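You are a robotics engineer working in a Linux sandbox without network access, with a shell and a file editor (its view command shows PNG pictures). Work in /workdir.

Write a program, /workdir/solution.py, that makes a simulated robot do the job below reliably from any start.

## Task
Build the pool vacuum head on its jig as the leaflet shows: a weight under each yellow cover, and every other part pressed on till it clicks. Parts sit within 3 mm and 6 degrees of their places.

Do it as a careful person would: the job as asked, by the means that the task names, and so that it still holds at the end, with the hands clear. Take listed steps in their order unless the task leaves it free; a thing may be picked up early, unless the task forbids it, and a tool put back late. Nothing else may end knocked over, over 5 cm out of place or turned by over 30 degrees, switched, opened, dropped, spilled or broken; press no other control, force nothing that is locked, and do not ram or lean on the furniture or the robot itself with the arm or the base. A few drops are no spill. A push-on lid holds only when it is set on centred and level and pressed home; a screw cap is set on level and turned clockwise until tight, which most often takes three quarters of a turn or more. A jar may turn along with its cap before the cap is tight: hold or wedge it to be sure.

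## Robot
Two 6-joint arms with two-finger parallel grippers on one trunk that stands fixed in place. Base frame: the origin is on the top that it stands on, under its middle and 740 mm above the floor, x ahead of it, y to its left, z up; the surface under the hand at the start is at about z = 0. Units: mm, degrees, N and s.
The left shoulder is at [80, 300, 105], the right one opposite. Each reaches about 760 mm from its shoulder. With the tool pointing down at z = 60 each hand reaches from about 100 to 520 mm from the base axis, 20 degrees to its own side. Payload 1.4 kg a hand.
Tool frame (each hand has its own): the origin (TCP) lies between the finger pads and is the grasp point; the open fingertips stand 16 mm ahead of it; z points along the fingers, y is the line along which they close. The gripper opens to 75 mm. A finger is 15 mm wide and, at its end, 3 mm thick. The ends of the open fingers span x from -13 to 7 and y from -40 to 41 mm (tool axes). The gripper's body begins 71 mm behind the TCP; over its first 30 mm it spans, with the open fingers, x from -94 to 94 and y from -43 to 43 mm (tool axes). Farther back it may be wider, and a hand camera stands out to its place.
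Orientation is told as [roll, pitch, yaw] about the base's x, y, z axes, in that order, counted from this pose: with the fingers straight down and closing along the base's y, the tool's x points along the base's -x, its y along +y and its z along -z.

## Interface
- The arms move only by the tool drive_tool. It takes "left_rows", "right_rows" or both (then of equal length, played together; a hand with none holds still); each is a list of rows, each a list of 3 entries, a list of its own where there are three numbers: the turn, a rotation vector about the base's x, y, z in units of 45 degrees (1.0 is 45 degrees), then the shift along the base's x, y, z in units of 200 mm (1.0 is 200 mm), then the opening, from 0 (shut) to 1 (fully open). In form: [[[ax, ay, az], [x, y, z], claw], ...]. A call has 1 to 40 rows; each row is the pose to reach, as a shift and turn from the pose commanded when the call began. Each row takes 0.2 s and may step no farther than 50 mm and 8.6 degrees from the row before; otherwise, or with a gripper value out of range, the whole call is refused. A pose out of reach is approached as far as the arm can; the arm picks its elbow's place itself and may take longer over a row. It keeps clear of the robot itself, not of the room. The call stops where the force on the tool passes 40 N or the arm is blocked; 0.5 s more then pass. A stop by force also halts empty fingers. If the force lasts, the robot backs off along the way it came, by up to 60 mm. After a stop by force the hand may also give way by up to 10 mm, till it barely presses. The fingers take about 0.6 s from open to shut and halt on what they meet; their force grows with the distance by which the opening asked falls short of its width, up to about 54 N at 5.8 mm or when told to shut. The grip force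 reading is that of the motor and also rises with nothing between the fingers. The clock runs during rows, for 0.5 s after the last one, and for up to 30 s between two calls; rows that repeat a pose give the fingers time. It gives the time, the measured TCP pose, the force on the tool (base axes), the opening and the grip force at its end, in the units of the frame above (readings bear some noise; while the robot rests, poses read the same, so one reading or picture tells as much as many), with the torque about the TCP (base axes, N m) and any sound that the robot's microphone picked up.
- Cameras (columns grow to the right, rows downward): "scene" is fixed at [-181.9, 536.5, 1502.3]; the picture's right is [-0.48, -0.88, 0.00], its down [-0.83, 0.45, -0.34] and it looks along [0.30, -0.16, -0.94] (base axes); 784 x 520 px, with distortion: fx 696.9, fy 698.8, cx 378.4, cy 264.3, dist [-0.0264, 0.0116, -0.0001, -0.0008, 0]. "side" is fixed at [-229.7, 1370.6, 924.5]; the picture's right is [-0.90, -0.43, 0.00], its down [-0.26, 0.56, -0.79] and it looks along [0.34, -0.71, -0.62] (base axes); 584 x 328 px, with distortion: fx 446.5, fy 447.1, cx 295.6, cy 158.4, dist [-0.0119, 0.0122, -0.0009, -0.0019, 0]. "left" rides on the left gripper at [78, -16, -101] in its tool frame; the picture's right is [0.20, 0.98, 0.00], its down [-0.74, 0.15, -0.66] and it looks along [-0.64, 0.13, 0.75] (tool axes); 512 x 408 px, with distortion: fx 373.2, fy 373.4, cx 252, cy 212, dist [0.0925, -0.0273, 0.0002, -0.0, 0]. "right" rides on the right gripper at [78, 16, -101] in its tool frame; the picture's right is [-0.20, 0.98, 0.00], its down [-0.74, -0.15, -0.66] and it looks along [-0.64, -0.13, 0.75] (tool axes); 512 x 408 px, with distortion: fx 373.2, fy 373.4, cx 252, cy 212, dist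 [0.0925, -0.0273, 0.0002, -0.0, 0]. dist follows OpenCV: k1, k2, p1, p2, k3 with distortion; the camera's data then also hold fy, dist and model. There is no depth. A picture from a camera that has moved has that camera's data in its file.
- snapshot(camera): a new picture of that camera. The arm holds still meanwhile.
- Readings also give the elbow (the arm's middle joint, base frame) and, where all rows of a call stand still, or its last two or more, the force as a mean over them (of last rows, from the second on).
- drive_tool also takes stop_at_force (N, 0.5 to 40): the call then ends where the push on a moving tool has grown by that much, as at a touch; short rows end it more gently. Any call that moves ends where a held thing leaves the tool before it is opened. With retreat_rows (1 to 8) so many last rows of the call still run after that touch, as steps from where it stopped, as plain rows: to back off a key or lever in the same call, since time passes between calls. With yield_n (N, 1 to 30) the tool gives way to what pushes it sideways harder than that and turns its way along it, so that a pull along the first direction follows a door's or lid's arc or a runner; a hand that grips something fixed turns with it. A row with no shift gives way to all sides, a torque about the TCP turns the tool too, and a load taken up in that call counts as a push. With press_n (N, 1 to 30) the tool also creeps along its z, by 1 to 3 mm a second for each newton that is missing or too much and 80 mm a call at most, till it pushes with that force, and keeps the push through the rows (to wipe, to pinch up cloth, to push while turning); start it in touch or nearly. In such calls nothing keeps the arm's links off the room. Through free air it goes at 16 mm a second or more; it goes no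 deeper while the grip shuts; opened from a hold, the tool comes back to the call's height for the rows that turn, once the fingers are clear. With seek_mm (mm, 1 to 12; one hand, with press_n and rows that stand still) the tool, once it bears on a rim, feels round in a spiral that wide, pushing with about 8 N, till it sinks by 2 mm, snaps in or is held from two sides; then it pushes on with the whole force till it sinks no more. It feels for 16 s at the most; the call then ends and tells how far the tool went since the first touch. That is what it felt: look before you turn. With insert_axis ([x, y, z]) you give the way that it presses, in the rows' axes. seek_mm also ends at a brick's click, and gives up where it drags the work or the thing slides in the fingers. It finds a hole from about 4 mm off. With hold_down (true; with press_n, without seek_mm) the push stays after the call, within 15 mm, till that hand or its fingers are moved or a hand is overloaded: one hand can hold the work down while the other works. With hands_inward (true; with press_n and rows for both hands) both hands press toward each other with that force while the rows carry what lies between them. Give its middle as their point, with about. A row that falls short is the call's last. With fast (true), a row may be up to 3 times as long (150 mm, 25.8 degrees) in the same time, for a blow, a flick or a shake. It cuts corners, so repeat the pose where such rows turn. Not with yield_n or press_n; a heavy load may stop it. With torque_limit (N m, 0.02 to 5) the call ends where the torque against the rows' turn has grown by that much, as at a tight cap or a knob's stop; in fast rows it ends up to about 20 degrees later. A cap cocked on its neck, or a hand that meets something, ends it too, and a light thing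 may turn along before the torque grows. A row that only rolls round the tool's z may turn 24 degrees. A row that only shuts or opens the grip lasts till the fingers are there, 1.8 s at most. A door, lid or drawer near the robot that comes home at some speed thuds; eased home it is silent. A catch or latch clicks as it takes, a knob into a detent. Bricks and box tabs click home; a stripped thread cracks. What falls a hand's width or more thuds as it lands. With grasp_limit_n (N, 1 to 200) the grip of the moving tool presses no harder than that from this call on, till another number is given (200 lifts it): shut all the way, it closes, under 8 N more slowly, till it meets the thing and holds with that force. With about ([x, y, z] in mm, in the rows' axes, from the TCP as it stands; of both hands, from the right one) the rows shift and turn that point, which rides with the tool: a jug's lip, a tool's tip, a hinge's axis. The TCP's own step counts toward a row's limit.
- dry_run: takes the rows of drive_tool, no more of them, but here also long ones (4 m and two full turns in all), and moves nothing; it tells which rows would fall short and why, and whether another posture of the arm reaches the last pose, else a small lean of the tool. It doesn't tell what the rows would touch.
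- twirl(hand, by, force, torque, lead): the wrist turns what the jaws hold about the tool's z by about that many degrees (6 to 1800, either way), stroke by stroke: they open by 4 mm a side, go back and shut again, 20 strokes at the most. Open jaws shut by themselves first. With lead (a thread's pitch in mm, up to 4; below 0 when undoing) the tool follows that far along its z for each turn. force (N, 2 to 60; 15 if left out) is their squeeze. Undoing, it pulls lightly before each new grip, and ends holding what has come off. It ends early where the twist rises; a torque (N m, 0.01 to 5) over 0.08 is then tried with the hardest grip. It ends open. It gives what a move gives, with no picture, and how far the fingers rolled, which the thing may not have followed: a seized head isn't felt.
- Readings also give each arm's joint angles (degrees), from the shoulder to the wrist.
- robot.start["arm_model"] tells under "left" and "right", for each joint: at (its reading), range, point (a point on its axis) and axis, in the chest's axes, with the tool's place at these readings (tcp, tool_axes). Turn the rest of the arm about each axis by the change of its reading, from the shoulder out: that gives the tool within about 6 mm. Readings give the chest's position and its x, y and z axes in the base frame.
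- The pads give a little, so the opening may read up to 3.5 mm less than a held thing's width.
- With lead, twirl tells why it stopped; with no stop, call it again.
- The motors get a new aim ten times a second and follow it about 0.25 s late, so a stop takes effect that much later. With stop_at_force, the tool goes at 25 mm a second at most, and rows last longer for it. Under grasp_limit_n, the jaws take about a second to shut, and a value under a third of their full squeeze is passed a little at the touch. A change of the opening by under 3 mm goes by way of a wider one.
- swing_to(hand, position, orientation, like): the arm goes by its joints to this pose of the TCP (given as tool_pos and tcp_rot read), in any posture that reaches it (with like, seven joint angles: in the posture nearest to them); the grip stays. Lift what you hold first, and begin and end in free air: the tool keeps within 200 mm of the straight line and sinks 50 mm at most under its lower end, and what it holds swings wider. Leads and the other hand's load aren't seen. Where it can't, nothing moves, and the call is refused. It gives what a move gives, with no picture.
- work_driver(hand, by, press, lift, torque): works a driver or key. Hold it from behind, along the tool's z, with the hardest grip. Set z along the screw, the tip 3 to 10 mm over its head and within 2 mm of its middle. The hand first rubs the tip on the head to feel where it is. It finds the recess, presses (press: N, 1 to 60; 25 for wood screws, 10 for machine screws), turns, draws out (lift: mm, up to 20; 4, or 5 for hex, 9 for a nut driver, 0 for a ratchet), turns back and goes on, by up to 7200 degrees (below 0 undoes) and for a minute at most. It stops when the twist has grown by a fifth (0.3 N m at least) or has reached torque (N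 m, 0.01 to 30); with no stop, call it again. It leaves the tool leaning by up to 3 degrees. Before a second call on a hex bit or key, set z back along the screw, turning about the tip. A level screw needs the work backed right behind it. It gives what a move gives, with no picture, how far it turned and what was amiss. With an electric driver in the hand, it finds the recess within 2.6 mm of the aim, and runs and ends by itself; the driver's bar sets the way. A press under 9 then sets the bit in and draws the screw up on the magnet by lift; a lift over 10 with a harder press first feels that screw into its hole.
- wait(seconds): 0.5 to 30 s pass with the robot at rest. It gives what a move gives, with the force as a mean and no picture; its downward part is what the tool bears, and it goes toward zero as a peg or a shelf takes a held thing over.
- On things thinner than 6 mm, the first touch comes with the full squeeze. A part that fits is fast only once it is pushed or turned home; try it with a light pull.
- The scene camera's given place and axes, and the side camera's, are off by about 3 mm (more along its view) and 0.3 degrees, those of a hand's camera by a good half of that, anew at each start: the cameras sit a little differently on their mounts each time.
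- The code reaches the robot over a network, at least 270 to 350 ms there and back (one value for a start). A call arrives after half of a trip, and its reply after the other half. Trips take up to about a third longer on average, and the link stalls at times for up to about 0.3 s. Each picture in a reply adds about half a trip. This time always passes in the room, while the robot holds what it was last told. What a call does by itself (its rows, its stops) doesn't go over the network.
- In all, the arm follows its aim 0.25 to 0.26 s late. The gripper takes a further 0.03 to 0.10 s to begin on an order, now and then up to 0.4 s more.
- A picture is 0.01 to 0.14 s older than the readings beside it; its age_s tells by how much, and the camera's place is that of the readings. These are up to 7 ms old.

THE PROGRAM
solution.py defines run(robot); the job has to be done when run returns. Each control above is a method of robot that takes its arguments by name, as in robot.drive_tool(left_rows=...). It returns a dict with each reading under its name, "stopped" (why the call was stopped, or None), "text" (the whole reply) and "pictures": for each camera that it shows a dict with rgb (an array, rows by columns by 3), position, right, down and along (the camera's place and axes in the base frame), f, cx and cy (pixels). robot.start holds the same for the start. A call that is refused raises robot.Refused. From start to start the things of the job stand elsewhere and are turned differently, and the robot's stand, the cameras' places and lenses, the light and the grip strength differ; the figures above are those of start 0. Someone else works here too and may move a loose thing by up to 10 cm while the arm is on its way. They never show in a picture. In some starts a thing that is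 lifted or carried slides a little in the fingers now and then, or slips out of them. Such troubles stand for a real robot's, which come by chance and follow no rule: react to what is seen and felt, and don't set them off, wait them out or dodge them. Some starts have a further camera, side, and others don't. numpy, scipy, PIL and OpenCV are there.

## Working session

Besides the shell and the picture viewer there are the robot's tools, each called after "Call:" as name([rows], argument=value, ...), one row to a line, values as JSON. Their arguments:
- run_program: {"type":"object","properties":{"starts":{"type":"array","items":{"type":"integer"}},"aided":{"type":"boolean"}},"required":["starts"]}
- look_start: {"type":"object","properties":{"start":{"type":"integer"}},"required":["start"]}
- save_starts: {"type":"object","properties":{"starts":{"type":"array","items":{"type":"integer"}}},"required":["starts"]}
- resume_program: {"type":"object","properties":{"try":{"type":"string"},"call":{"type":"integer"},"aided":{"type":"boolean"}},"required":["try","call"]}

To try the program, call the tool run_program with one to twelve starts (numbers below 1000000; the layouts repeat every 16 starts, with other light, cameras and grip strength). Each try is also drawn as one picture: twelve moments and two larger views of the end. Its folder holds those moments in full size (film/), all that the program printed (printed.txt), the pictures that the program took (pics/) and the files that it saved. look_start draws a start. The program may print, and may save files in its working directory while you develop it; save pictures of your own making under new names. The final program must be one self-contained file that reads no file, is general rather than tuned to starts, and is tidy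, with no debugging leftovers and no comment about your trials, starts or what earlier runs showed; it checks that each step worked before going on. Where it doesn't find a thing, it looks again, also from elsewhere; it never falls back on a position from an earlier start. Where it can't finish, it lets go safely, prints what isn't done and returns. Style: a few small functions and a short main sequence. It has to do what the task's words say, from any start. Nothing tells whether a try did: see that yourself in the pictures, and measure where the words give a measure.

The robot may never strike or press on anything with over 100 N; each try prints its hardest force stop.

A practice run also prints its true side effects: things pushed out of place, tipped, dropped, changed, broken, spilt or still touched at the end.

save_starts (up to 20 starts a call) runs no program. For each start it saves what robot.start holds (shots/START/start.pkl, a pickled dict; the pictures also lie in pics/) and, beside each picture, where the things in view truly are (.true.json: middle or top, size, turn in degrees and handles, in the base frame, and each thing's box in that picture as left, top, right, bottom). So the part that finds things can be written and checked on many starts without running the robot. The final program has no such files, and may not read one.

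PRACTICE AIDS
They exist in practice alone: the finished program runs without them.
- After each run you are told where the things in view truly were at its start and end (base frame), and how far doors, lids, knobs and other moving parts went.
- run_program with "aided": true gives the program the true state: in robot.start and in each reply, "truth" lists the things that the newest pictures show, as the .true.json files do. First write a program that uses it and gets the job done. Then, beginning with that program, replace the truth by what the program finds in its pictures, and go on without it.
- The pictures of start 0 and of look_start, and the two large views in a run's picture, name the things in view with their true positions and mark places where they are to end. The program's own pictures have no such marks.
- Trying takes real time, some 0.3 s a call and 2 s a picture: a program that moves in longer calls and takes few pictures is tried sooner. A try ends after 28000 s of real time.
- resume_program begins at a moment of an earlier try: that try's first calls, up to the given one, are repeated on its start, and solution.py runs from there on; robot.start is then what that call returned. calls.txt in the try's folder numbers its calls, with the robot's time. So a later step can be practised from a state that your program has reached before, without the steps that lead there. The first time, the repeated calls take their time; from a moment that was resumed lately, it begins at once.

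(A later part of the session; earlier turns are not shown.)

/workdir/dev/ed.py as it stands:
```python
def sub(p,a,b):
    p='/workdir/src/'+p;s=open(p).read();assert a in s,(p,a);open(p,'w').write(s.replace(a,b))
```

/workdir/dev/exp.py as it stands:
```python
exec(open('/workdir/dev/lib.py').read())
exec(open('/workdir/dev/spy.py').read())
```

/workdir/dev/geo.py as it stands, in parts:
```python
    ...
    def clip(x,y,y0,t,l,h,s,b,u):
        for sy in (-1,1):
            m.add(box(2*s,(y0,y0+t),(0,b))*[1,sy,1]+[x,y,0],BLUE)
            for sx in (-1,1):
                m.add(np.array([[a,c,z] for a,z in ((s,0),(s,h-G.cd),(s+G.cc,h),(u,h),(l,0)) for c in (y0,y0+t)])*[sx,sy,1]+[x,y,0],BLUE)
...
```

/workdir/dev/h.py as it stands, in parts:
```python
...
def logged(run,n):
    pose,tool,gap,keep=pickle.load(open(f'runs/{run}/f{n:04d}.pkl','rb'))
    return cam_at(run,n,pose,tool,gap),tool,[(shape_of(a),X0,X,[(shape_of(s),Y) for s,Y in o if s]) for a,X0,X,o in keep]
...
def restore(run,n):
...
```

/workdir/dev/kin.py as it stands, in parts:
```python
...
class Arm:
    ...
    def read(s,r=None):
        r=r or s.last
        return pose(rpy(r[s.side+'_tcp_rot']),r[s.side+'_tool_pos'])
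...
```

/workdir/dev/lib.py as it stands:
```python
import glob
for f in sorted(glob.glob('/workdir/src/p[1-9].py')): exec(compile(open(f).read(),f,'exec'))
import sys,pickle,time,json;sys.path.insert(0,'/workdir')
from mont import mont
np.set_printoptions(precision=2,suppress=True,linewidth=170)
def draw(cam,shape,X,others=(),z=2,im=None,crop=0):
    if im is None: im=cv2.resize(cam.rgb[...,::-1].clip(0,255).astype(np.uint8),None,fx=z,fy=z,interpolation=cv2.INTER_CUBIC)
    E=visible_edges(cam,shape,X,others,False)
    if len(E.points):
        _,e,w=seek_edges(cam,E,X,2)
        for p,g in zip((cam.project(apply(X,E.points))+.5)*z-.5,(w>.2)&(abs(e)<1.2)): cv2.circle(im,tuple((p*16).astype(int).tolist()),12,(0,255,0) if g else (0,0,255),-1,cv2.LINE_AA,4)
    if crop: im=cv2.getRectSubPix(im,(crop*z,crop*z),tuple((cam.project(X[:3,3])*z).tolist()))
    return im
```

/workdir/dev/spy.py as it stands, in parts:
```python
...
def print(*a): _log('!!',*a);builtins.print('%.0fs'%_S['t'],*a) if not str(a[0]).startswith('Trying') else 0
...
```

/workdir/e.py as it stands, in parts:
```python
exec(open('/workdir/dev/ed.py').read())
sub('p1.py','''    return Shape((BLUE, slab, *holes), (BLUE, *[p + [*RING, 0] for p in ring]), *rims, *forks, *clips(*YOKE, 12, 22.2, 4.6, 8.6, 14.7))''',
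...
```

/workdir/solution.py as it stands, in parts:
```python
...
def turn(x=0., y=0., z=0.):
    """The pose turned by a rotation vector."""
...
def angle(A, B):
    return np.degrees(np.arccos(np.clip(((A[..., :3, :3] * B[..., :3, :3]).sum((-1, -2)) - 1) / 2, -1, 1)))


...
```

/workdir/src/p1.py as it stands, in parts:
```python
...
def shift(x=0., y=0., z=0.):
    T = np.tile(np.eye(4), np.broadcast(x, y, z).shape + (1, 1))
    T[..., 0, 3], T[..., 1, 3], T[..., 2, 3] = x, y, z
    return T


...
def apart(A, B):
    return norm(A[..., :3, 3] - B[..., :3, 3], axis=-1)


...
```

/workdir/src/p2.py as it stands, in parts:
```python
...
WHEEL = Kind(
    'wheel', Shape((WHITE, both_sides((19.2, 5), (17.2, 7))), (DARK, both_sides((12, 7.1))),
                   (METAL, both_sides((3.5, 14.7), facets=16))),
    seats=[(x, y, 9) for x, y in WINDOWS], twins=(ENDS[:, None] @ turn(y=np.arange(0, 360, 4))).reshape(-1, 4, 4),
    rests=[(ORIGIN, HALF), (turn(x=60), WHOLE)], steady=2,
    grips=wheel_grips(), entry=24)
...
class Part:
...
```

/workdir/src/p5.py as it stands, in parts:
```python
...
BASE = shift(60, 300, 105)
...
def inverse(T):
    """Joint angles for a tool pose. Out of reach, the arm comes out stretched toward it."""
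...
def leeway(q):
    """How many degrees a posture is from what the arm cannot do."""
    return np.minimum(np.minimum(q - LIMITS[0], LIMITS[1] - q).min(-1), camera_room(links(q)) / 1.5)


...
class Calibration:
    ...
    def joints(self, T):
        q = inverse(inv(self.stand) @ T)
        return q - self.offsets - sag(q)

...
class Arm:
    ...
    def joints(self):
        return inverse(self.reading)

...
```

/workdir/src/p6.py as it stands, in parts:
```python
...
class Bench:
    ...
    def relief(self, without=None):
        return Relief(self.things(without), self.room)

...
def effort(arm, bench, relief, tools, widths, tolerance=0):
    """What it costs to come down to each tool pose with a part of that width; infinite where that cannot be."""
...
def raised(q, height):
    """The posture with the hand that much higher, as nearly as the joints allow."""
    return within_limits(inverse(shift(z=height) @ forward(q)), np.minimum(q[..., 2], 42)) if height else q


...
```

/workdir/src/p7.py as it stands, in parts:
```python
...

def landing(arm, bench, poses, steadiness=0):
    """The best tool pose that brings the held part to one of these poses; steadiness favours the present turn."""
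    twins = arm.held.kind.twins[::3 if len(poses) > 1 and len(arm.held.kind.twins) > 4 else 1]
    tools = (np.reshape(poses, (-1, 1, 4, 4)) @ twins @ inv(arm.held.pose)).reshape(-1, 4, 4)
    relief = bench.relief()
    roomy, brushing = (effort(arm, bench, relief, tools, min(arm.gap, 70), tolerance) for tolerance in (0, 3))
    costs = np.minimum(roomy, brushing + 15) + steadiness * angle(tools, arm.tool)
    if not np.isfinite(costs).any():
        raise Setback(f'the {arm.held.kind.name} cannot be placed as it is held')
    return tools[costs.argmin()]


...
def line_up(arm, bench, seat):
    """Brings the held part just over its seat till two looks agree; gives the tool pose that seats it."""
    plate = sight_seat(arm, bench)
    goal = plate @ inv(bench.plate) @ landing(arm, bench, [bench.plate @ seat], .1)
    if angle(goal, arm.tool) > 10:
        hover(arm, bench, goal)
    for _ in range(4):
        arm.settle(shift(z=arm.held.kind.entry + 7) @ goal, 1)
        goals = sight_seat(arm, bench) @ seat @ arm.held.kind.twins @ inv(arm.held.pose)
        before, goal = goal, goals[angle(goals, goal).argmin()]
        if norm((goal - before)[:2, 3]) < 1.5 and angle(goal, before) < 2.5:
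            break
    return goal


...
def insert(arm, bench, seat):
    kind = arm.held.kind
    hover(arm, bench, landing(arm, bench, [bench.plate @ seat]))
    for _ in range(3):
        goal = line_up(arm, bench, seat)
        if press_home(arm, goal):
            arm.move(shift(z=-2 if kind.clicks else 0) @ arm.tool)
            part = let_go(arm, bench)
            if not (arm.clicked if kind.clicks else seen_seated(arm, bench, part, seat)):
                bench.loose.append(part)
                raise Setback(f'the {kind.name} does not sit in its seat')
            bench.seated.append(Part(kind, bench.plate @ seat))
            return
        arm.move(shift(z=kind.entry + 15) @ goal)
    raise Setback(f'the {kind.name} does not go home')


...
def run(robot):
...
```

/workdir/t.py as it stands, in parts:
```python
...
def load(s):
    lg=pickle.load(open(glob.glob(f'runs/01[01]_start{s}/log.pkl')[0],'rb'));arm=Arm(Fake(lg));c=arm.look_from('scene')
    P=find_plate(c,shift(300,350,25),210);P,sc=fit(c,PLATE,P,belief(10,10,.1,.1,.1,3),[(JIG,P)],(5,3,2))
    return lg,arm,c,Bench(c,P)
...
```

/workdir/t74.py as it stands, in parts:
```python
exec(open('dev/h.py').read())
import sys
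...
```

```bash
cd /workdir; for r in 034_start169 038_start178 038_start179 038_start183 038_start190; do echo == $r; grep -B3 -A3 -E "pressed wheel False|pop|not sit" runs/$r/out.txt | grep -v "^ plan\|found\|survey" | cut -c1-260 | head -24; done
```

```text
== 034_start169
  #644 seat (0.83 0.84) 0.83/2 [ 0.  -0.   0.1] [ 0.  -0.  -0.1] 0.64/1 [-0.5  0.3 -0.3] [-0.   0.1  0.2]
  call 671 {} F [9.7, 0.0, 27.1] at [210.4, 302.0, 58.3]
  call 672 {} F [9.3, 0.2, 29.1] at [210.2, 301.5, 57.7]
 pressed wheel False [-1.5 -0.6 -2.5] lead [-2.6 -1.1 -1.6] lags 0.2 0.1 1.0 0.6 -0.1 -0.5 0.3 -0.6 -0.3 -0.2 -0.2 -0.6 -0.3 -1.1 -0.4 -0.5 -0.6 -0.2 -1.0 -0.1 0.7 2.0 3.3 W 4.3 5.0 6.2 7.1
  #674 seat (0.82 0.80) 0.82/2 [-0.  -0.1  0.1] [-0.  -0.  -0.1] 0.64/1 [-0.1 -0.1  0. ] [-0.   0.1  0. ]
  #677 seat (0.83 0.84) 0.83/2 [-0.1 -0.   0.1] [-0.  -0.  -0.1] 0.64/1 [-0.3 -0.7 -0.2] [-0.   0.1 -0.1]
 pressed wheel True [0.3 0.4 0.7] lead [-2.6 -0.5 -0.9] lags -0.9 -0.3 -0.5 0.2 -0.2 0.1 1.0 0.4 -0.1 -0.1 -0.3 0.1 -0.5 -0.0 -0.1 -0.0 0.2 -0.4 -0.3 -0.3*
  call 698 {'heard': 'pop'} F [4.5, -1.2, 7.3] at [211.9, 302.3, 60.2]
!! Trying again: the wheel does not sit in its seat.
  #705 m_whe 0.67/4 [ 0.2 -0.2 -0. ] [ 0.4 -0.4 -0.3]
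   inspected wheel [205. 301.  34.] q [  0. -18. 127.  73.  92.   7.]
--
  dry 730 5 every row is in reach
  #735 m_whe 0.63/5 [ 0.1 -0.1 -0.5] [-0.1  0.  -0. ]
  call 738 {'heard': 'snap'} F [-3.3, 0.1, -0.3] at [206.3, 301.6, 66.7]
  call 739 {'heard': 'pop'} F [2.6, 1.2, 0.4] at [206.7, 301.6, 110.9]
 picked wheel at [203. 299.  40.] like 0.78 cost 28 w 14 skew [ 0. -0.  0.] q [  0. -14. 131.  67.  90.  -1.] stop None gap 12.8
  #741 seat (0.60 0.78) 0.78/2 [ 0.6 -0.3 -3.5] [-0.1 -2.9  0.5] 0.59/1 [-0.3  0.2 -0.5] [-0.1  0.   0.2]
  #746 seat (0.80 0.80) 0.80/2 [ 0.  0. -0.] [0.  0.  0.1] 0.61/1 [-0.  -0.  -0.5] [-0.1  0.   0.1]
== 038_start178
  #613 seat (0.72 0.73) 0.72/2 [ 0.  -0.   0.1] [-0. -0.  0.] 0.66/1 [-0.4 -0.1 -0.1] [ 0.   0.  -0.1]
  call 640 {} F [7.0, -0.1, 24.0] at [208.8, 300.0, 52.9]
  call 641 {} F [9.9, -0.5, 27.9] at [209.1, 300.2, 52.4]
 pressed wheel False [-2.6  0.5 -1.4] lead [ 0.6 -0.4 -0.7] lags 0.6 -0.0 0.8 0.7 0.4 0.1 -0.2 -0.3 0.0 -0.4 0.4 -0.5 0.1 0.0 0.6 0.3 0.1 -0.3 0.5 0.6 1.5 2.8 4.0 W 4.9 5.9 6.9 7.9
  #643 seat (0.77 0.73) 0.77/2 [ 0.  -0.1  0.1] [-0.1 -0.   0. ] 0.68/1 [-0.3 -0.4 -0.2] [-0.   0.1 -0.3]
  #645 seat (0.74 0.70) 0.74/2 [-0.  -0.   0.1] [-0.1 -0.  -0. ] 0.66/1 [-0.2 -0.2 -0. ] [ 0.   0.1 -0.1]
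  call 673 {} F [11.7, 0.6, 29.5] at [209.2, 299.2, 52.5]
 pressed wheel False [-2.7 -0.3 -1.2] lead [ 1.  -0.6 -0.6] lags -0.1 -0.2 -0.2 0.3 -0.1 0.3 -0.3 0.1 -0.1 0.0 0.1 0.3 -0.3 -0.1 0.6 0.3 0.6 -0.0 -0.4 0.3 1.7 3.0 W 4.0 5.3 5.7 6.9 8.2
  #675 seat (0.72 0.71) 0.72/2 [-0.  -0.   0.1] [-0. -0. -0.] 0.65/1 [-0.6 -0.5  0. ] [-0.1  0.1 -0.2]
  #678 seat (0.73 0.73) 0.73/2 [-0.  -0.   0.1] [-0. -0. -0.] 0.66/1 [-0.8  0.5  0.2] [-0.   0.1  0. ]
  call 706 {} F [9.9, 1.2, 28.8] at [209.1, 300.4, 52.5]
 pressed wheel False [-2.3  0.1 -1.3] lead [ 0.9 -0.  -1.6] lags 0.8 0.7 -0.0 -0.3 -0.4 0.5 0.3 -0.0 0.1 0.2 0.0 -0.4 -0.2 0.8 -0.3 0.2 -0.1 0.5 -0.5 0.1 1.2 2.5 3.8 W 4.7 5.7 6.8 8.0
!! Trying again: the wheel does not go home.
  #710 held (0.68 0.70) 0.68/2 [ 0.2 -0.1  0. ] [ 0. -0. -0.]
 put down lags 1.6 0.4 -0.3 0.4 0.0 0.3 0.2 0.6 1.9 0.5 -0.9
--
 picked wheel at [340.  88.  19.] like 1.00 cost 11 w 14 skew [ 0. -0.  0.] q [37. 27. 90. 62. 88. -8.] stop None gap 13.0
  #739 seat (0.65 0.63) 0.65/2 [ 0.1 -0.2  0. ] [-0. -0.  0.] 0.68/1 [-0.  -0.4 -0.5] [ 0.1  0.3 -0.2]
  #742 seat (0.66 0.66) 0.66/2 [ 0.  -0.   0.1] [-0. -0.  0.] 0.65/1 [-0.  -0.5 -0.5] [ 0.2  0.3 -0.2]
 pressed wheel False [-2.2 -0.1  1.3] lead [ 1.2 -0.8 -1.4] lags 1.2 0.2 0.4 0.4 1.1 0.4 1.1 0.2 0.7 0.2 0.0 -0.1 0.3 0.6 0.6 1.3 0.2 0.2 0.1 1.4 2.6 3.9 W 5.1 6.2 7.5
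  #770 seat (0.70 0.66) 0.70/2 [0.  0.  0.1] [-0.1 -0.  -0.1] 0.68/1 [-0.1  0.  -0.2] [ 0.1  0.3 -0.1]
  #773 seat (0.66 0.66) 0.66/2 [ 0.  -0.   0.1] [-0. -0. -0.] 0.65/1 [-0.4  0.3 -0.1] [ 0.1  0.3 -0.1]
 pressed wheel False [-2.6 -0.1  1.2] lead [ 0.8 -1.1 -1.1] lags -0.0 1.3 0.8 1.1 0.9 1.1 1.4 1.2 1.1 0.7 0.3 0.8 0.7 0.3 -0.0 0.7 0.9 2.3 2.0 1.6 2.7 4.0 W 5.3 6.1 7.5
  #801 seat (0.64 0.66) 0.64/2 [-0.  -0.   0.1] [-0.  -0.  -0.1] 0.69/1 [-0.2  0.3 -0.3] [ 0.   0.3 -0. ]
== 038_start179
  #644 seat (0.68 0.76) 0.68/2 [0.7 0.  0.2] [ 0.1 -0.   0. ] 0.63/1 [0.  0.8 0.2] [-0.1  0.2  0.1]
  #649 seat (0.75 0.78) 0.75/2 [ 0.1 -0.1  0.2] [-0. -0. -0.] 0.63/1 [0.2 1.3 0.1] [-0.   0.2  0.2]
 pressed wheel True [-0.2 -0.7 -0.6] lead [ 0.5  2.8 -0.6] lags 0.4 0.1 0.5 -0.6 0.6 0.5 -0.5 -0.1 0.1 0.1 0.2 0.0 -0.5 -0.6 0.2 0.7 0.2 0.2 -0.5 -0.6 -0.1*
  call 672 {'heard': 'pop'} F [1.2, -0.3, 0.8] at [209.3, 298.6, 60.9]
!! Trying again: the wheel does not sit in its seat.
  #681 m_whe 0.59/4 [0.8 0.2 1.6] [ 0.4 -0.1 -0.3]
   inspected wheel [204. 298.  35.] q [ -1. -17. 127.  74.  88.   7.]
--
  dry 685 5 every row is in reach
  #690 m_whe 0.64/5 [-0.1  0.9  0.1] [ 0.6 -0.1  0.4]
  call 695 {'heard': 'snap'} F [1.9, -1.3, 1.6] at [219.8, 297.8, 66.9]
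  call 696 {'heard': 'pop'} F [2.2, -0.6, -1.9] at [233.1, 297.6, 102.3]
 picked wheel at [204. 299.  35.] like 1.00 cost 21 w 14 skew [0. 0. 0.] q [  0.   9. 119.  76.  90.   1.] stop None gap 12.7
  #698 seat (0.71 0.68) 0.71/2 [-0.8 -0.1  0.1] [-0.1 -0.  -0. ] 0.66/1 [1.  0.2 0.3] [ 0.1  0.3 -0.1]
  #702 seat (0.72 0.73) 0.72/2 [-0.1 -0.1  0.1] [-0.2 -0.  -0. ] 0.65/1 [ 1.1  1.3 -0.2] [-0.   0.4  0.2]
 pressed wheel True [-0.9 -0.1  0.6] lead [-0.8  3.  -0.6] lags -0.4 -0.9 -0.3 0.1 0.5 1.3 0.3 0.3 0.5 0.5 0.4 0.7 -0.5 0.5 0.2 0.3 0.2 1.0 0.6 1.1 1.2*
  call 725 {'heard': 'pop'} F [-0.4, -0.1, 0.4] at [218.5, 298.8, 65.4]
!! Trying again: the wheel does not sit in its seat.
  #734 m_whe 0.62/4 [0.  0.5 0.3] [ 0.3  0.4 -0.8]
   inspected wheel [203. 299.  35.] q [ -1. -18. 126.  74.  88.   7.]
--
  dry 738 5 every row is in reach
  #742 m_whe 0.72/5 [0.2 0.5 0.3] [-1.   0.1 -0.3]
  call 745 {'heard': 'snap'} F [-3.0, -1.9, -0.8] at [208.7, 298.3, 64.6]
== 038_start183
  #551 seat (0.85 0.85) 0.85/2 [-0.4  0.3  0.2] [-0.2 -0.   0.2] 0.70/1 [-0.1 -0.3  0.1] [ 0.   0.1 -0.3]
  #554 seat (0.86 0.86) 0.86/2 [-0.1 -0.   0.1] [-0.1 -0.   0.1] 0.69/1 [-0.2 -0.5  0.1] [ 0.1  0.  -0.4]
  call 582 {} F [11.7, -1.1, 28.2] at [211.0, 301.1, 52.0]
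 pressed wheel False [-2.   0.5 -1.8] lead [-0.3  0.5 -1.2] lags 0.2 -0.1 -0.3 0.4 0.3 0.2 0.8 0.3 0.6 0.7 0.6 0.2 0.4 -0.0 0.7 0.7 0.4 0.6 0.2 0.9 1.2 2.4 3.7 W 4.6 5.5 6.2 7.6
  #584 seat (0.84 0.86) 0.84/2 [-0.   0.   0.1] [-0.1 -0.  -0.1] 0.71/1 [-0.4 -0.   0.2] [ 0.1 -0.  -0.3]
  #587 seat (0.84 0.85) 0.84/2 [-0.  -0.   0.1] [-0.  -0.  -0.1] 0.69/1 [-0.5 -0.   0.2] [ 0.1  0.  -0.3]
 pressed wheel True [-0.1 -0.3  0.3] lead [ 1.  -0.3 -1.4] lags 0.1 -0.1 0.5 0.3 0.1 -0.1 -0.2 -0.6 0.2 -0.2 -0.6 -0.3 -0.1 0.0 -0.4 0.4 -0.2 -0.5 0.1 -0.2 0.9 2.2*
  call 610 {'heard': 'pop'} F [1.6, 1.1, 8.5] at [212.8, 300.5, 54.2]
!! Trying again: the wheel does not sit in its seat.
  #617 m_whe 0.76/4 [ 2.   1.3 -0.5] [ 0.3 -0.5  0. ]
   inspected wheel [202. 308.  34.] q [ -2. -24. 130.  71.  90.   8.]
--
  dry 640 5 every row is in reach
  #644 m_whe 0.68/5 [-0.5  0.2 -0.9] [-0.3  0.1 -0. ]
  call 649 {'heard': 'snap'} F [0.0, 0.3, 1.6] at [207.4, 301.9, 64.2]
  call 650 {'heard': 'pop'} F [0.3, 1.1, -2.9] at [208.0, 301.3, 107.5]
 picked wheel at [198. 308.  40.] like 0.81 cost 27 w 14 skew [ 0. -0.  0.] q [ -3. -10. 129.  69.  89.  -4.] stop None gap 12.7
  #652 seat (0.61 0.82) 0.82/2 [ 1.5  0.5 -4.6] [0.7 3.7 0.1] 0.70/1 [ 0.  -0.3 -0.1] [-0.   0.1 -0.3]
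  #655 seat (0.86 0.87) 0.86/2 [-0. -0. -0.] [-0.1  0.  -0. ] 0.70/1 [-0.3 -0.1 -0.3] [-0.1  0.1 -0.2]
== 038_start190
  #537 seat (0.82 0.87) 0.82/2 [0.9 0.1 0.2] [ 0.1 -0.   0.1] 0.71/1 [-0.2 -0.3 -0.2] [-0.1  0.1  0.1]
  #540 seat (0.82 0.86) 0.82/2 [ 0.2 -0.   0.1] [ 0.1 -0.  -0. ] 0.72/1 [-0.1 -0.  -0.2] [-0.   0.1  0.1]
 pressed wheel True [-0.5  0.6 -0.7] lead [-0.1  1.8 -1.4] lags -0.0 -0.1 0.1 -0.3 -0.7 -1.0 -0.1 -0.4 -1.0 -0.9 -1.0 -1.1 -0.5 -0.7 -0.9 -1.0 -0.9 -0.6 -0.5 -0.8 -0.1 1.3*
  call 564 {'heard': 'pop'} F [1.0, -1.0, 1.3] at [209.4, 298.7, 58.2]
!! Trying again: the wheel does not sit in its seat.
  #570 m_whe 0.73/4 [1.1 0.3 0.1] [ 0.2 -0.3 -0.6]
   inspected wheel [206. 296.  33.] q [ -2. -21. 129.  72.  89.   9.]
--
  dry 574 5 every row is in reach
  #577 m_whe 0.82/5 [-0.3  0.2  1. ] [ 0.3 -0.  -0.2]
  call 583 {'heard': 'snap'} F [0.8, -0.3, 1.2] at [209.6, 299.4, 61.9]
  call 584 {'heard': 'pop'} F [0.0, 0.2, -1.9] at [209.8, 299.0, 106.6]
 picked wheel at [205. 296.  34.] like 1.00 cost 23 w 14 skew [ 0. -0.  0.] q [  0. -13. 131.  65.  89.  -0.] stop None gap 12.8
  #586 seat (0.80 0.79) 0.80/2 [-0.2 -0.1  0.1] [-0.1 -0.  -0. ] 0.73/1 [ 0.3 -0.1 -0.2] [ 0.   0.2 -0.1]
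  #589 seat (0.79 0.77) 0.79/2 [-0.  -0.   0.1] [-0.1 -0.  -0. ] 0.73/1 [ 0.4 -0.  -0.2] [ 0.1  0.2 -0.1]
  call 605 {'heard': 'pop'} F [-3.6, 0.5, 12.9] at [223.2, 297.8, 68.9]
 pressed wheel False [2.8 0.4 9.7] lead [ 1.4  0.4 -0.7] lags 0.2 -0.1 0.6 0.1 -0.2 -0.5 -0.5 -0.8 -0.2 -0.5 -0.3 1.0 2.1 2.5 3.5 W 3.4 4.1
  #609 seat (0.79 0.76) 0.79/2 [ 0.  -0.   0.1] [-0.1 -0.   0. ] 0.72/1 [ 0.8 -0.3 -0.1] [-0.   0.2  0. ]
  #613 seat (0.80 0.77) 0.80/2 [-0.  -0.   0.1] [-0.1 -0.   0. ] 0.72/1 [0.3 0.9 0. ] [-0.1  0.3  0.2]
 pressed wheel False [1.2 0.  8.3] lead [-0.1  1.2 -0.8] lags 0.1 0.5 1.4 -0.1 0.8 0.6 0.3 0.1 0.2 -0.2 -1.0 -0.0 1.5 1.8 2.8 3.8 W 3.7 4.3
  #634 seat (0.79 0.78) 0.79/2 [ 0.  -0.   0.1] [-0.1 -0.   0. ] 0.72/1 [ 0.7  0.2 -0.3] [0.  0.2 0.1]
  #637 seat (0.80 0.78) 0.80/2 [-0.  -0.   0.1] [-0.1 -0.   0. ] 0.70/1 [ 0.4  0.6 -0. ] [-0.1  0.2  0.2]
 pressed wheel False [1.4 0.2 8.5] lead [ 0.7  1.4 -1.6] lags 0.3 0.1 0.6 0.3 0.0 -0.5 -0.2 0.1 -0.8 -1.7 -1.0 0.4 1.5 2.9 W 2.1 2.9 W 3.5 4.5
!! Trying again: the wheel does not go home.
```

```bash
cd /workdir; cat sol_stub.py; ls dev; cat dev/full.py 2>/dev/null | head -120
```

```text
import sys; sys.path.insert(0,'/workdir/dev')
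from exp import run
__pycache__
ba.py
ba2.py
ed.py
eng.py
exp.py
exp1.py
exp2.py
geo.py
guard.py
h.py
kin.py
lib.py
res.json
res.py
res.txt
res_extra.py
spy.py
```

```bash
cd /workdir; cat dev/exp.py | head -150
```

```text
exec(open('/workdir/dev/lib.py').read())
exec(open('/workdir/dev/spy.py').read())
```

```bash
cd /workdir; cat > t76.py <<'E'
exec(open('dev/h.py').read())
import re
rows=[]
for f in sorted(glob.glob('runs/03[048]_start*/out.txt')):
    L=open(f).read().split('\n');run=f[5:-8];n=None
    for i,l in enumerate(L):
        m=re.match(r'  #(\d+) seat',l)
        if m: n=int(m.group(1))
        if l.startswith(' pressed wheel'):
            try: pose,tool,gap,keep=pickle.load(open(f'runs/{run}/f{n:04d}.pkl','rb'))
            except Exception: continue
            X=keep[0][2]
            ok='True' in l;pop='pop' in L[i+1]
            rows.append((round(float(apart(X*np.array([[1],[1],[0],[1]]),shift(60,300)))),X[:2,3].round().astype(int).tolist(),run[9:],'ok' if ok and not pop else 'POP' if ok else 'FAIL',inverse(tool).round().astype(int).tolist(),re.sub(r' lags.*','',l[15:]),l[-14:], (inv(tool)@X)[:3,3].round(1)))
rows.sort(key=lambda r:r[0])
for r in rows:
    if r[0]<175 or r[3]!='ok': print(*r)
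print(len(rows))
E
python t76.py
```

```text
137 [197, 294] 160 ok [1, -10, 124, 75, 90, 1] True [ 0.2 -0.3  0.1] lead [-1.2  0.6  0.6] 0 1.4 1.4 0.6* [ 0.3  0.1 26.3]
138 [197, 291] 186 ok [3, -7, 123, 76, 91, 3] True [-0.5 -0.7  1.6] lead [ 1.5  1.4 -0.2] 1 0.6 0.6 0.6* [-0.9 -0.6 23.3]
139 [199, 308] 183 POP [-1, 0, 119, 79, 91, -2] True [-0.1 -0.3  0.3] lead [ 1.  -0.3 -1.4]  -0.2 0.9 2.2* [ 0.7  0.3 25.5]
140 [200, 308] 183 FAIL [-1, 0, 119, 79, 91, -2] False [-2.   0.5 -1.8] lead [-0.3  0.5 -1.2] .6 5.5 6.2 7.6 [ 0.6  0.3 25.7]
140 [200, 308] 183 ok [-3, -10, 123, 76, 90, -3] True [-0.5 -0.3  1.6] lead [ 0.3 -0.5 -1.6]  -0.5 0.3 0.6* [-2.5  0.4 30.6]
141 [201, 311] 171 ok [-3, -7, 122, 76, 91, -3] True [-0.4 -0.3  2.3] lead [-1.1 -1.3 -0.4] -0.1 0.9 -0.1* [-0.2 -0.3 25.7]
142 [202, 306] 164 ok [-1, -6, 121, 77, 91, -1] True [-0.3  0.3  1.2] lead [ 0.3  1.5 -1.1] 1 1.8 1.5 1.7* [-0.7  0.1 25.7]
142 [202, 301] 184 ok [0, -3, 120, 78, 90, 0] True [ 0.1 -0.5 -0.1] lead [ 0.8 -1.1 -0.8] 1 0.0 0.5 0.3* [-0.9  0.2 25.3]
144 [204, 299] 179 POP [0, -9, 123, 75, 90, 0] True [-0.2 -0.7 -0.6] lead [ 0.5  2.8 -0.6] 0.5 -0.6 -0.1* [-1.2 -0.  25.5]
144 [204, 299] 179 ok [0, -17, 126, 71, 90, 0] True [-1.  -1.   1.3] lead [ 0.1  2.  -0.6] -0.1 -0.0 0.4* [ 1.3 -0.1 26.8]
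145 [205, 301] 169 FAIL [0, -5, 121, 76, 90, 0] False [-1.5 -0.6 -2.5] lead [-2.6 -1.1 -1.6] .3 5.0 6.2 7.1 [ 0.6  0.4 25.2]
145 [205, 301] 169 ok [0, -15, 125, 73, 90, 0] True [-0.6 -0.2  2.6] lead [-2.8 -1.  -1. ] 6 0.7 0.4 0.1* [-1.  -0.3 29.3]
145 [205, 301] 178 FAIL [0, -1, 118, 79, 90, 0] False [-2.3  0.1 -1.3] lead [ 0.9 -0.  -1.6] .7 5.7 6.8 8.0 [-0.2 -0.3 25. ]
146 [206, 300] 169 POP [0, -5, 121, 76, 90, 0] True [0.3 0.4 0.7] lead [-2.6 -0.5 -0.9] 0.4 -0.3 -0.3* [ 0.7  0.3 25. ]
146 [206, 301] 178 FAIL [0, -1, 118, 78, 90, 0] False [-2.6  0.5 -1.4] lead [ 0.6 -0.4 -0.7] .9 5.9 6.9 7.9 [-0.3 -0.1 25.3]
146 [206, 301] 178 FAIL [0, -1, 118, 78, 90, 0] False [-2.7 -0.3 -1.2] lead [ 1.  -0.6 -0.6] .3 5.7 6.9 8.2 [-0.3 -0.2 25.1]
146 [205, 301] 178 ok [-1, -12, 124, 73, 90, -1] True [-0.1  0.2  0.1] lead [ 1.3 -1.6 -2.7] -0.6 -0.7 0.6* [ 0.3 -0.1 25.7]
146 [206, 302] 189 ok [0, -4, 119, 77, 90, 0] True [0.1 0.2 1.1] lead [ 0.6 -0.  -0.9]  -0.0 0.4 0.1* [ 1.1  0.  27.5]
146 [206, 295] 190 FAIL [1, 11, 112, 85, 89, 1] False [2.8 0.4 9.7] lead [ 1.4  0.4 -0.7]  3.5 W 3.4 4.1 [ 0.9 -0.1 26.9]
146 [206, 295] 190 FAIL [1, 12, 112, 85, 90, 1] False [1.4 0.2 8.5] lead [ 0.7  1.4 -1.6]  2.9 W 3.5 4.5 [ 1.  -0.2 26.7]
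146 [206, 295] 190 ok [2, -15, 126, 72, 90, 2] True [-0.3  0.1  0.4] lead [ 0.5  1.5 -0.9] 0.3 -0.4 -0.6* [ 0.2 -0.1 26.2]
147 [207, 301] 178 FAIL [0, 13, 112, 85, 90, 0] False [-2.2 -0.1  1.3] lead [ 1.2 -0.8 -1.4]  W 5.1 6.2 7.5 [-0.6 -0.2 25.6]
147 [207, 302] 178 FAIL [0, 13, 111, 85, 90, 0] False [-2.6 -0.1  1.2] lead [ 0.8 -1.1 -1.1]  W 5.3 6.1 7.5 [-0.5 -0.2 25.5]
147 [207, 302] 178 FAIL [0, 9, 113, 83, 90, 0] False [-2.7 -1.3  0.4] lead [ 1.3 -2.  -1.2] .2 6.6 7.0 8.2 [-0.4 -0.2 25.3]
147 [207, 295] 190 POP [1, -4, 120, 77, 90, 1] True [-0.5  0.6 -0.7] lead [-0.1  1.8 -1.4] -0.8 -0.1 1.3* [-1.3  0.1 25.9]
147 [207, 295] 190 FAIL [1, 11, 112, 85, 90, 1] False [1.2 0.  8.3] lead [-0.1  1.2 -0.8]  3.8 W 3.7 4.3 [ 1.  -0.2 26.8]
148 [208, 298] 179 POP [0, 7, 114, 82, 90, 1] True [-0.9 -0.1  0.6] lead [-0.8  3.  -0.6] 0 0.6 1.1 1.2* [ 1.1 -0.2 26.5]
149 [209, 304] 168 ok [-2, -3, 119, 77, 89, -2] True [-0.5 -0.1  1.2] lead [ 1.  -1.8  0.2] -0.0 -0.1 0.2* [ 1.4  0.4 25.2]
149 [209, 297] 172 ok [1, 2, 117, 79, 90, 1] True [-0.6 -0.3  1. ] lead [ 0.8  2.9 -1.4]  -0.2 0.8 1.5* [-0.1 -0.2 24.7]
149 [209, 305] 174 ok [-1, -4, 120, 76, 90, -1] True [-0.4  0.1  1.7] lead [-0.3  0.4 -1.5]  -0.2 0.4 0.7* [-0.3  0.2 25.3]
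151 [211, 301] 185 ok [2, -3, 119, 76, 92, 1] True [-0.6  0.2  1.3] lead [-0.9  0.2 -0.6] 0.5 -0.5 -1.3* [ 1.3 -0.6 25.4]
152 [211, 313] 167 ok [-3, 4, 115, 80, 91, -3] True [-0.7 -0.   0.4] lead [-0.7 -1.2 -1.9] 1.2 -0.3 -0.7* [-0.  -0.1 25.7]
165 [201, 214] 183 ok [25, -14, 125, 70, 91, 26] True [-0.4  0.2  1.1] lead [ 0.4  0.6 -1.2] 8 0.1 0.0 0.0* [ 0.8  0.1 24.8]
165 [198, 391] 186 ok [-26, -15, 125, 69, 90, -26] True [-0.1 -0.  -0. ] lead [ 1.9  1.4 -1. ]  -0.3 0.3 0.5* [ 0.3 -0.  25.5]
166 [203, 216] 171 ok [24, -15, 125, 70, 90, 25] True [ 0.2 -0.  -0.7] lead [-0.7 -0.9 -0.8]  0.5 0.4 -0.1* [ 0.8 -0.2 26.4]
168 [198, 395] 160 ok [-28, -14, 125, 70, 90, -27] True [-0.2  0.8 -0. ] lead [-0.5  1.3  0. ] 4 0.7 0.9 0.5* [ 0.4  0.2 27.4]
168 [204, 212] 164 ok [25, -14, 124, 70, 90, 25] True [-0.4 -0.3  0.3] lead [-0.7  0.1 -2. ] 0.6 -0.5 -0.7* [-0.2  0.2 26.4]
169 [196, 200] 160 ok [29, -15, 125, 69, 90, 29] True [ 1.2 -0.2  0.1] lead [ 0.1  0.  -0.4] 3 1.1 1.1 0.6* [-0.3 -0.  25.1]
171 [203, 206] 184 ok [26, -12, 123, 71, 90, 27] True [-0.4 -0.3  0.1] lead [ 1.1  0.2 -0.7] 5 0.5 0.4 0.7* [ 0.7 -0.1 28.3]
172 [211, 217] 167 ok [22, -13, 123, 70, 89, 23] True [ 0.3 -0.  -0.2] lead [-0.9 -0.7 -0.4] 2 1.7 0.4 0.3* [-0.4  0.2 26.2]
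173 [207, 210] 174 ok [25, -13, 123, 69, 90, 25] True [-0.1  0.1 -0. ] lead [ 0.4  0.7 -1.1] 2 0.9 1.0 0.5* [ 0.9 -0.  24.8]
173 [198, 196] 186 ok [31, -15, 125, 68, 91, 31] True [-0.4 -0.2  0.1] lead [ 1.6  1.2 -0.7]  -0.1 0.9 0.7* [ 0.  -0.2 24.5]
173 [206, 207] 189 ok [26, -13, 124, 69, 90, 26] True [-0.2  0.2  1.4] lead [ 0.3 -0.4 -0.3] 8 0.7 0.4 0.4* [-1.  -0.1 25.3]
174 [206, 205] 169 ok [26, -13, 123, 69, 90, 26] True [-0.  -0.2 -0.8] lead [-2.1 -0.6 -0.9] 0.7 -0.2 -0.3* [ 0.5  0.3 27. ]
174 [205, 204] 179 ok [27, -13, 124, 69, 90, 27] True [-0.7 -0.1  0.4] lead [ 0.4  2.1 -0.4] 0.4 -0.6 -0.7* [ 1.2 -0.  26.3]
174 [202, 401] 184 ok [-28, -13, 124, 69, 90, -28] True [ 0.3 -0.2 -0.4] lead [ 1.7 -1.3 -1. ] -0.0 -0.4 0.1* [-0.1  0.3 25.2]
179
```

```bash
cd /workdir; cat > t77.py <<'E'
exec(open('dev/h.py').read())
import re
for run in ('034_start160','038_start186','038_start183','038_start178','038_start190','038_start179'):
    L=open(f'runs/{run}/out.txt').read().split('\n')
    n=[int(m.group(1)) for l in L if (m:=re.match(r'\d+s cpu \d+ call (\d+).*seated 13',l))][0]
    a,b=restore(run,n)
    seat=min((b.plate@shift(*s) for s in WHEEL.seats),key=lambda X:apart(X,BASE))
    a.held=Part(WHEEL,inv(WHEEL.grips[0].pose));a.gap=13
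    tools=seat@WHEEL.twins@inv(a.held.pose)
    tools=tools[(tools[:,2,2]<-.85)&(tools[:,0,0]<0)]
    tools=tools[np.argsort(-tools[:,0,2])]
    q=a.calibration.joints(tools)
    c=effort(a,b,b.relief(),tools,13)
    print(run,seat[:2,3].round())
    for T,qq,cc in zip(tools,q,c):
        t=-np.degrees(np.arcsin(T[0,2]))
        if -6<t<26: print('  tilt',round(t),'leeway',leeway(qq).round(1),[leeway(raised(qq,h)).round(1).item() for h in (15,31,45)],'cost',cc.round(1))
E
python t77.py
```

```text
034_start160 [197. 295.]
  tilt -4 leeway -0.5 [2.8, 6.4, 9.6] cost inf
  tilt 0 leeway 3.6 [6.4, 9.5, 12.1] cost 10.9
  tilt 4 leeway 7.3 [9.6, 12.1, 10.4] cost 10.0
  tilt 8 leeway 10.7 [12.5, 11.5, 8.2] cost 9.6
  tilt 12 leeway 13.7 [13.0, 9.2, 6.0] cost 9.8
  tilt 16 leeway 14.2 [10.7, 7.0, 3.7] cost 10.7
  tilt 20 leeway 11.8 [8.4, 4.7, 2.0] cost 12.2
  tilt 24 leeway 9.4 [6.0, 2.4, 2.0] cost 13.0
038_start186 [198. 291.]
  tilt -4 leeway -6.8 [-2.7, 1.7, 5.5] cost inf
  tilt 0 leeway -2.7 [0.9, 4.7, 8.0] cost inf
  tilt 4 leeway 1.2 [4.2, 7.4, 10.2] cost inf
  tilt 8 leeway 4.7 [7.2, 9.9, 11.6] cost 11.0
  tilt 12 leeway 8.0 [9.9, 12.0, 9.8] cost 10.4
  tilt 16 leeway 10.9 [12.3, 11.2, 7.9] cost 10.2
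  tilt 20 leeway 13.5 [13.0, 9.3, 6.0] cost 10.4
  tilt 24 leeway 14.5 [11.0, 7.3, 4.1] cost 11.0
038_start183 [201. 307.]
  tilt -4 leeway -8.0 [-3.8, 0.8, 4.7] cost inf
  tilt 0 leeway -3.8 [-0.2, 3.8, 7.2] cost inf
  tilt 4 leeway 0.1 [3.2, 6.6, 9.4] cost inf
  tilt 8 leeway 3.7 [6.3, 9.1, 11.4] cost 11.4
  tilt 12 leeway 7.1 [9.1, 11.3, 10.7] cost 10.6
  tilt 16 leeway 10.1 [11.5, 12.1, 8.8] cost 10.3
  tilt 20 leeway 12.7 [13.7, 10.3, 7.0] cost 10.3
  tilt 24 leeway 15.1 [12.1, 8.4, 5.1] cost 10.6
038_start178 [207. 301.]
  tilt -4 leeway -5.6 [-1.6, 2.8, 6.6] cost inf
  tilt 0 leeway -1.6 [1.9, 5.7, 9.0] cost inf
  tilt 4 leeway 2.1 [5.2, 8.4, 11.2] cost inf
  tilt 8 leeway 5.7 [8.1, 10.8, 12.5] cost 10.7
  tilt 12 leeway 8.9 [10.8, 13.0, 10.7] cost 10.1
  tilt 16 leeway 11.8 [13.2, 12.2, 8.9] cost 9.9
  tilt 20 leeway 14.4 [14.1, 10.3, 7.1] cost 10.0
  tilt 24 leeway 15.7 [12.2, 8.4, 5.2] cost 10.5
038_start190 [205. 295.]
  tilt -4 leeway -2.6 [1.1, 5.0, 8.4] cost inf
  tilt 0 leeway 1.4 [4.6, 8.0, 11.0] cost inf
  tilt 4 leeway 5.2 [7.9, 10.7, 12.3] cost 10.5
  tilt 8 leeway 8.7 [10.8, 13.1, 10.3] cost 9.9
  tilt 12 leeway 11.8 [13.4, 11.6, 8.3] cost 9.7
  tilt 16 leeway 14.6 [13.3, 9.5, 6.2] cost 9.9
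  tilt 20 leeway 14.7 [11.1, 7.4, 4.2] cost 10.7
  tilt 24 leeway 12.4 [9.0, 5.3, 2.1] cost 12.3
038_start179 [203. 298.]
  tilt -4 leeway -1.7 [1.7, 5.3, 8.4] cost inf
  tilt 0 leeway 2.5 [5.3, 8.4, 11.0] cost inf
  tilt 4 leeway 6.3 [8.6, 11.1, 9.8] cost 10.3
  tilt 8 leeway 9.7 [11.5, 10.8, 7.6] cost 10.0
  tilt 12 leeway 12.7 [12.3, 8.6, 5.3] cost 10.1
  tilt 16 leeway 13.5 [9.9, 6.2, 3.0] cost 11.1
  tilt 20 leeway 11.0 [7.5, 3.9, 2.0] cost 12.3
  tilt 24 leeway 8.5 [5.1, 2.0, 2.0] cost 13.2
```

```bash
cd /workdir; cat > e9.py <<'E'
exec(open('/workdir/dev/ed.py').read())
sub('p7.py','''def landing(arm, bench, poses, steadiness=0):
    """The best tool pose that brings the held part to one of these poses; steadiness favours the present turn."""
''','''def landing(arm, bench, poses, steadiness=0, upright=0):
    """The best tool pose that brings the held part to one of these poses.
    Steadiness is the cost of a degree from the present turn, upright that of a degree of tilt."""
''')
sub('p7.py','''    costs = np.minimum(roomy, brushing + 15) + steadiness * angle(tools, arm.tool)
''','''    tilts = np.degrees(np.arccos(-tools[:, 2, 2].clip(-1, 1)))
    costs = np.minimum(roomy, brushing + 15) + steadiness * angle(tools, arm.tool) + upright * tilts
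''')
sub('p7.py','''landing(arm, bench, [bench.plate @ seat], .1)''','''landing(arm, bench, [bench.plate @ seat], .1, upright=.6)''')
sub('p7.py','''landing(arm, bench, [bench.plate @ seat]))''','''landing(arm, bench, [bench.plate @ seat], upright=.6))''')
E
python e9.py; grep -n "landing\|dismiss\|measure" dev/spy.py; python t31.py 16 19 29 2>&1 | tail -5 | cut -c1-200; cp sol_stub.py solution.py
```

```text
10:        _S['fits']=[] if name in('measure','sight_held','seen_seated') else _S['fits'];r=None
31:_wrap('measure',lambda r,arm,b,p,*a:_shown('m_'+p.kind.name[:3],arm))
39:    P=lambda L:[(KINDS.index(p.kind),p.pose,p.likeness,p.measured) for p in L]
0 29s wei whe49(0,38)>whe24(0,38)>whe23(0,38)>1 1 2 2 cov 2 4 4 26(0,42)>3 whe 1 1 2 3 2 7 4 4 hos 4 han 37(0,28)>13
3 31s wei whe74[J37](16,38)>whe41(0,38)>whe22(0,38)>1 1 2 7 cov 2 4 6 16 whe 1 2 2 2 2 6 4 5 hos 4 han 68(0,28)>40(0,28)>12
13 9s wei 1 2 2 7 cov 2 3 3 10 whe 2 2 2 3 4 8   hos 3 han 37(0,28)>13
```

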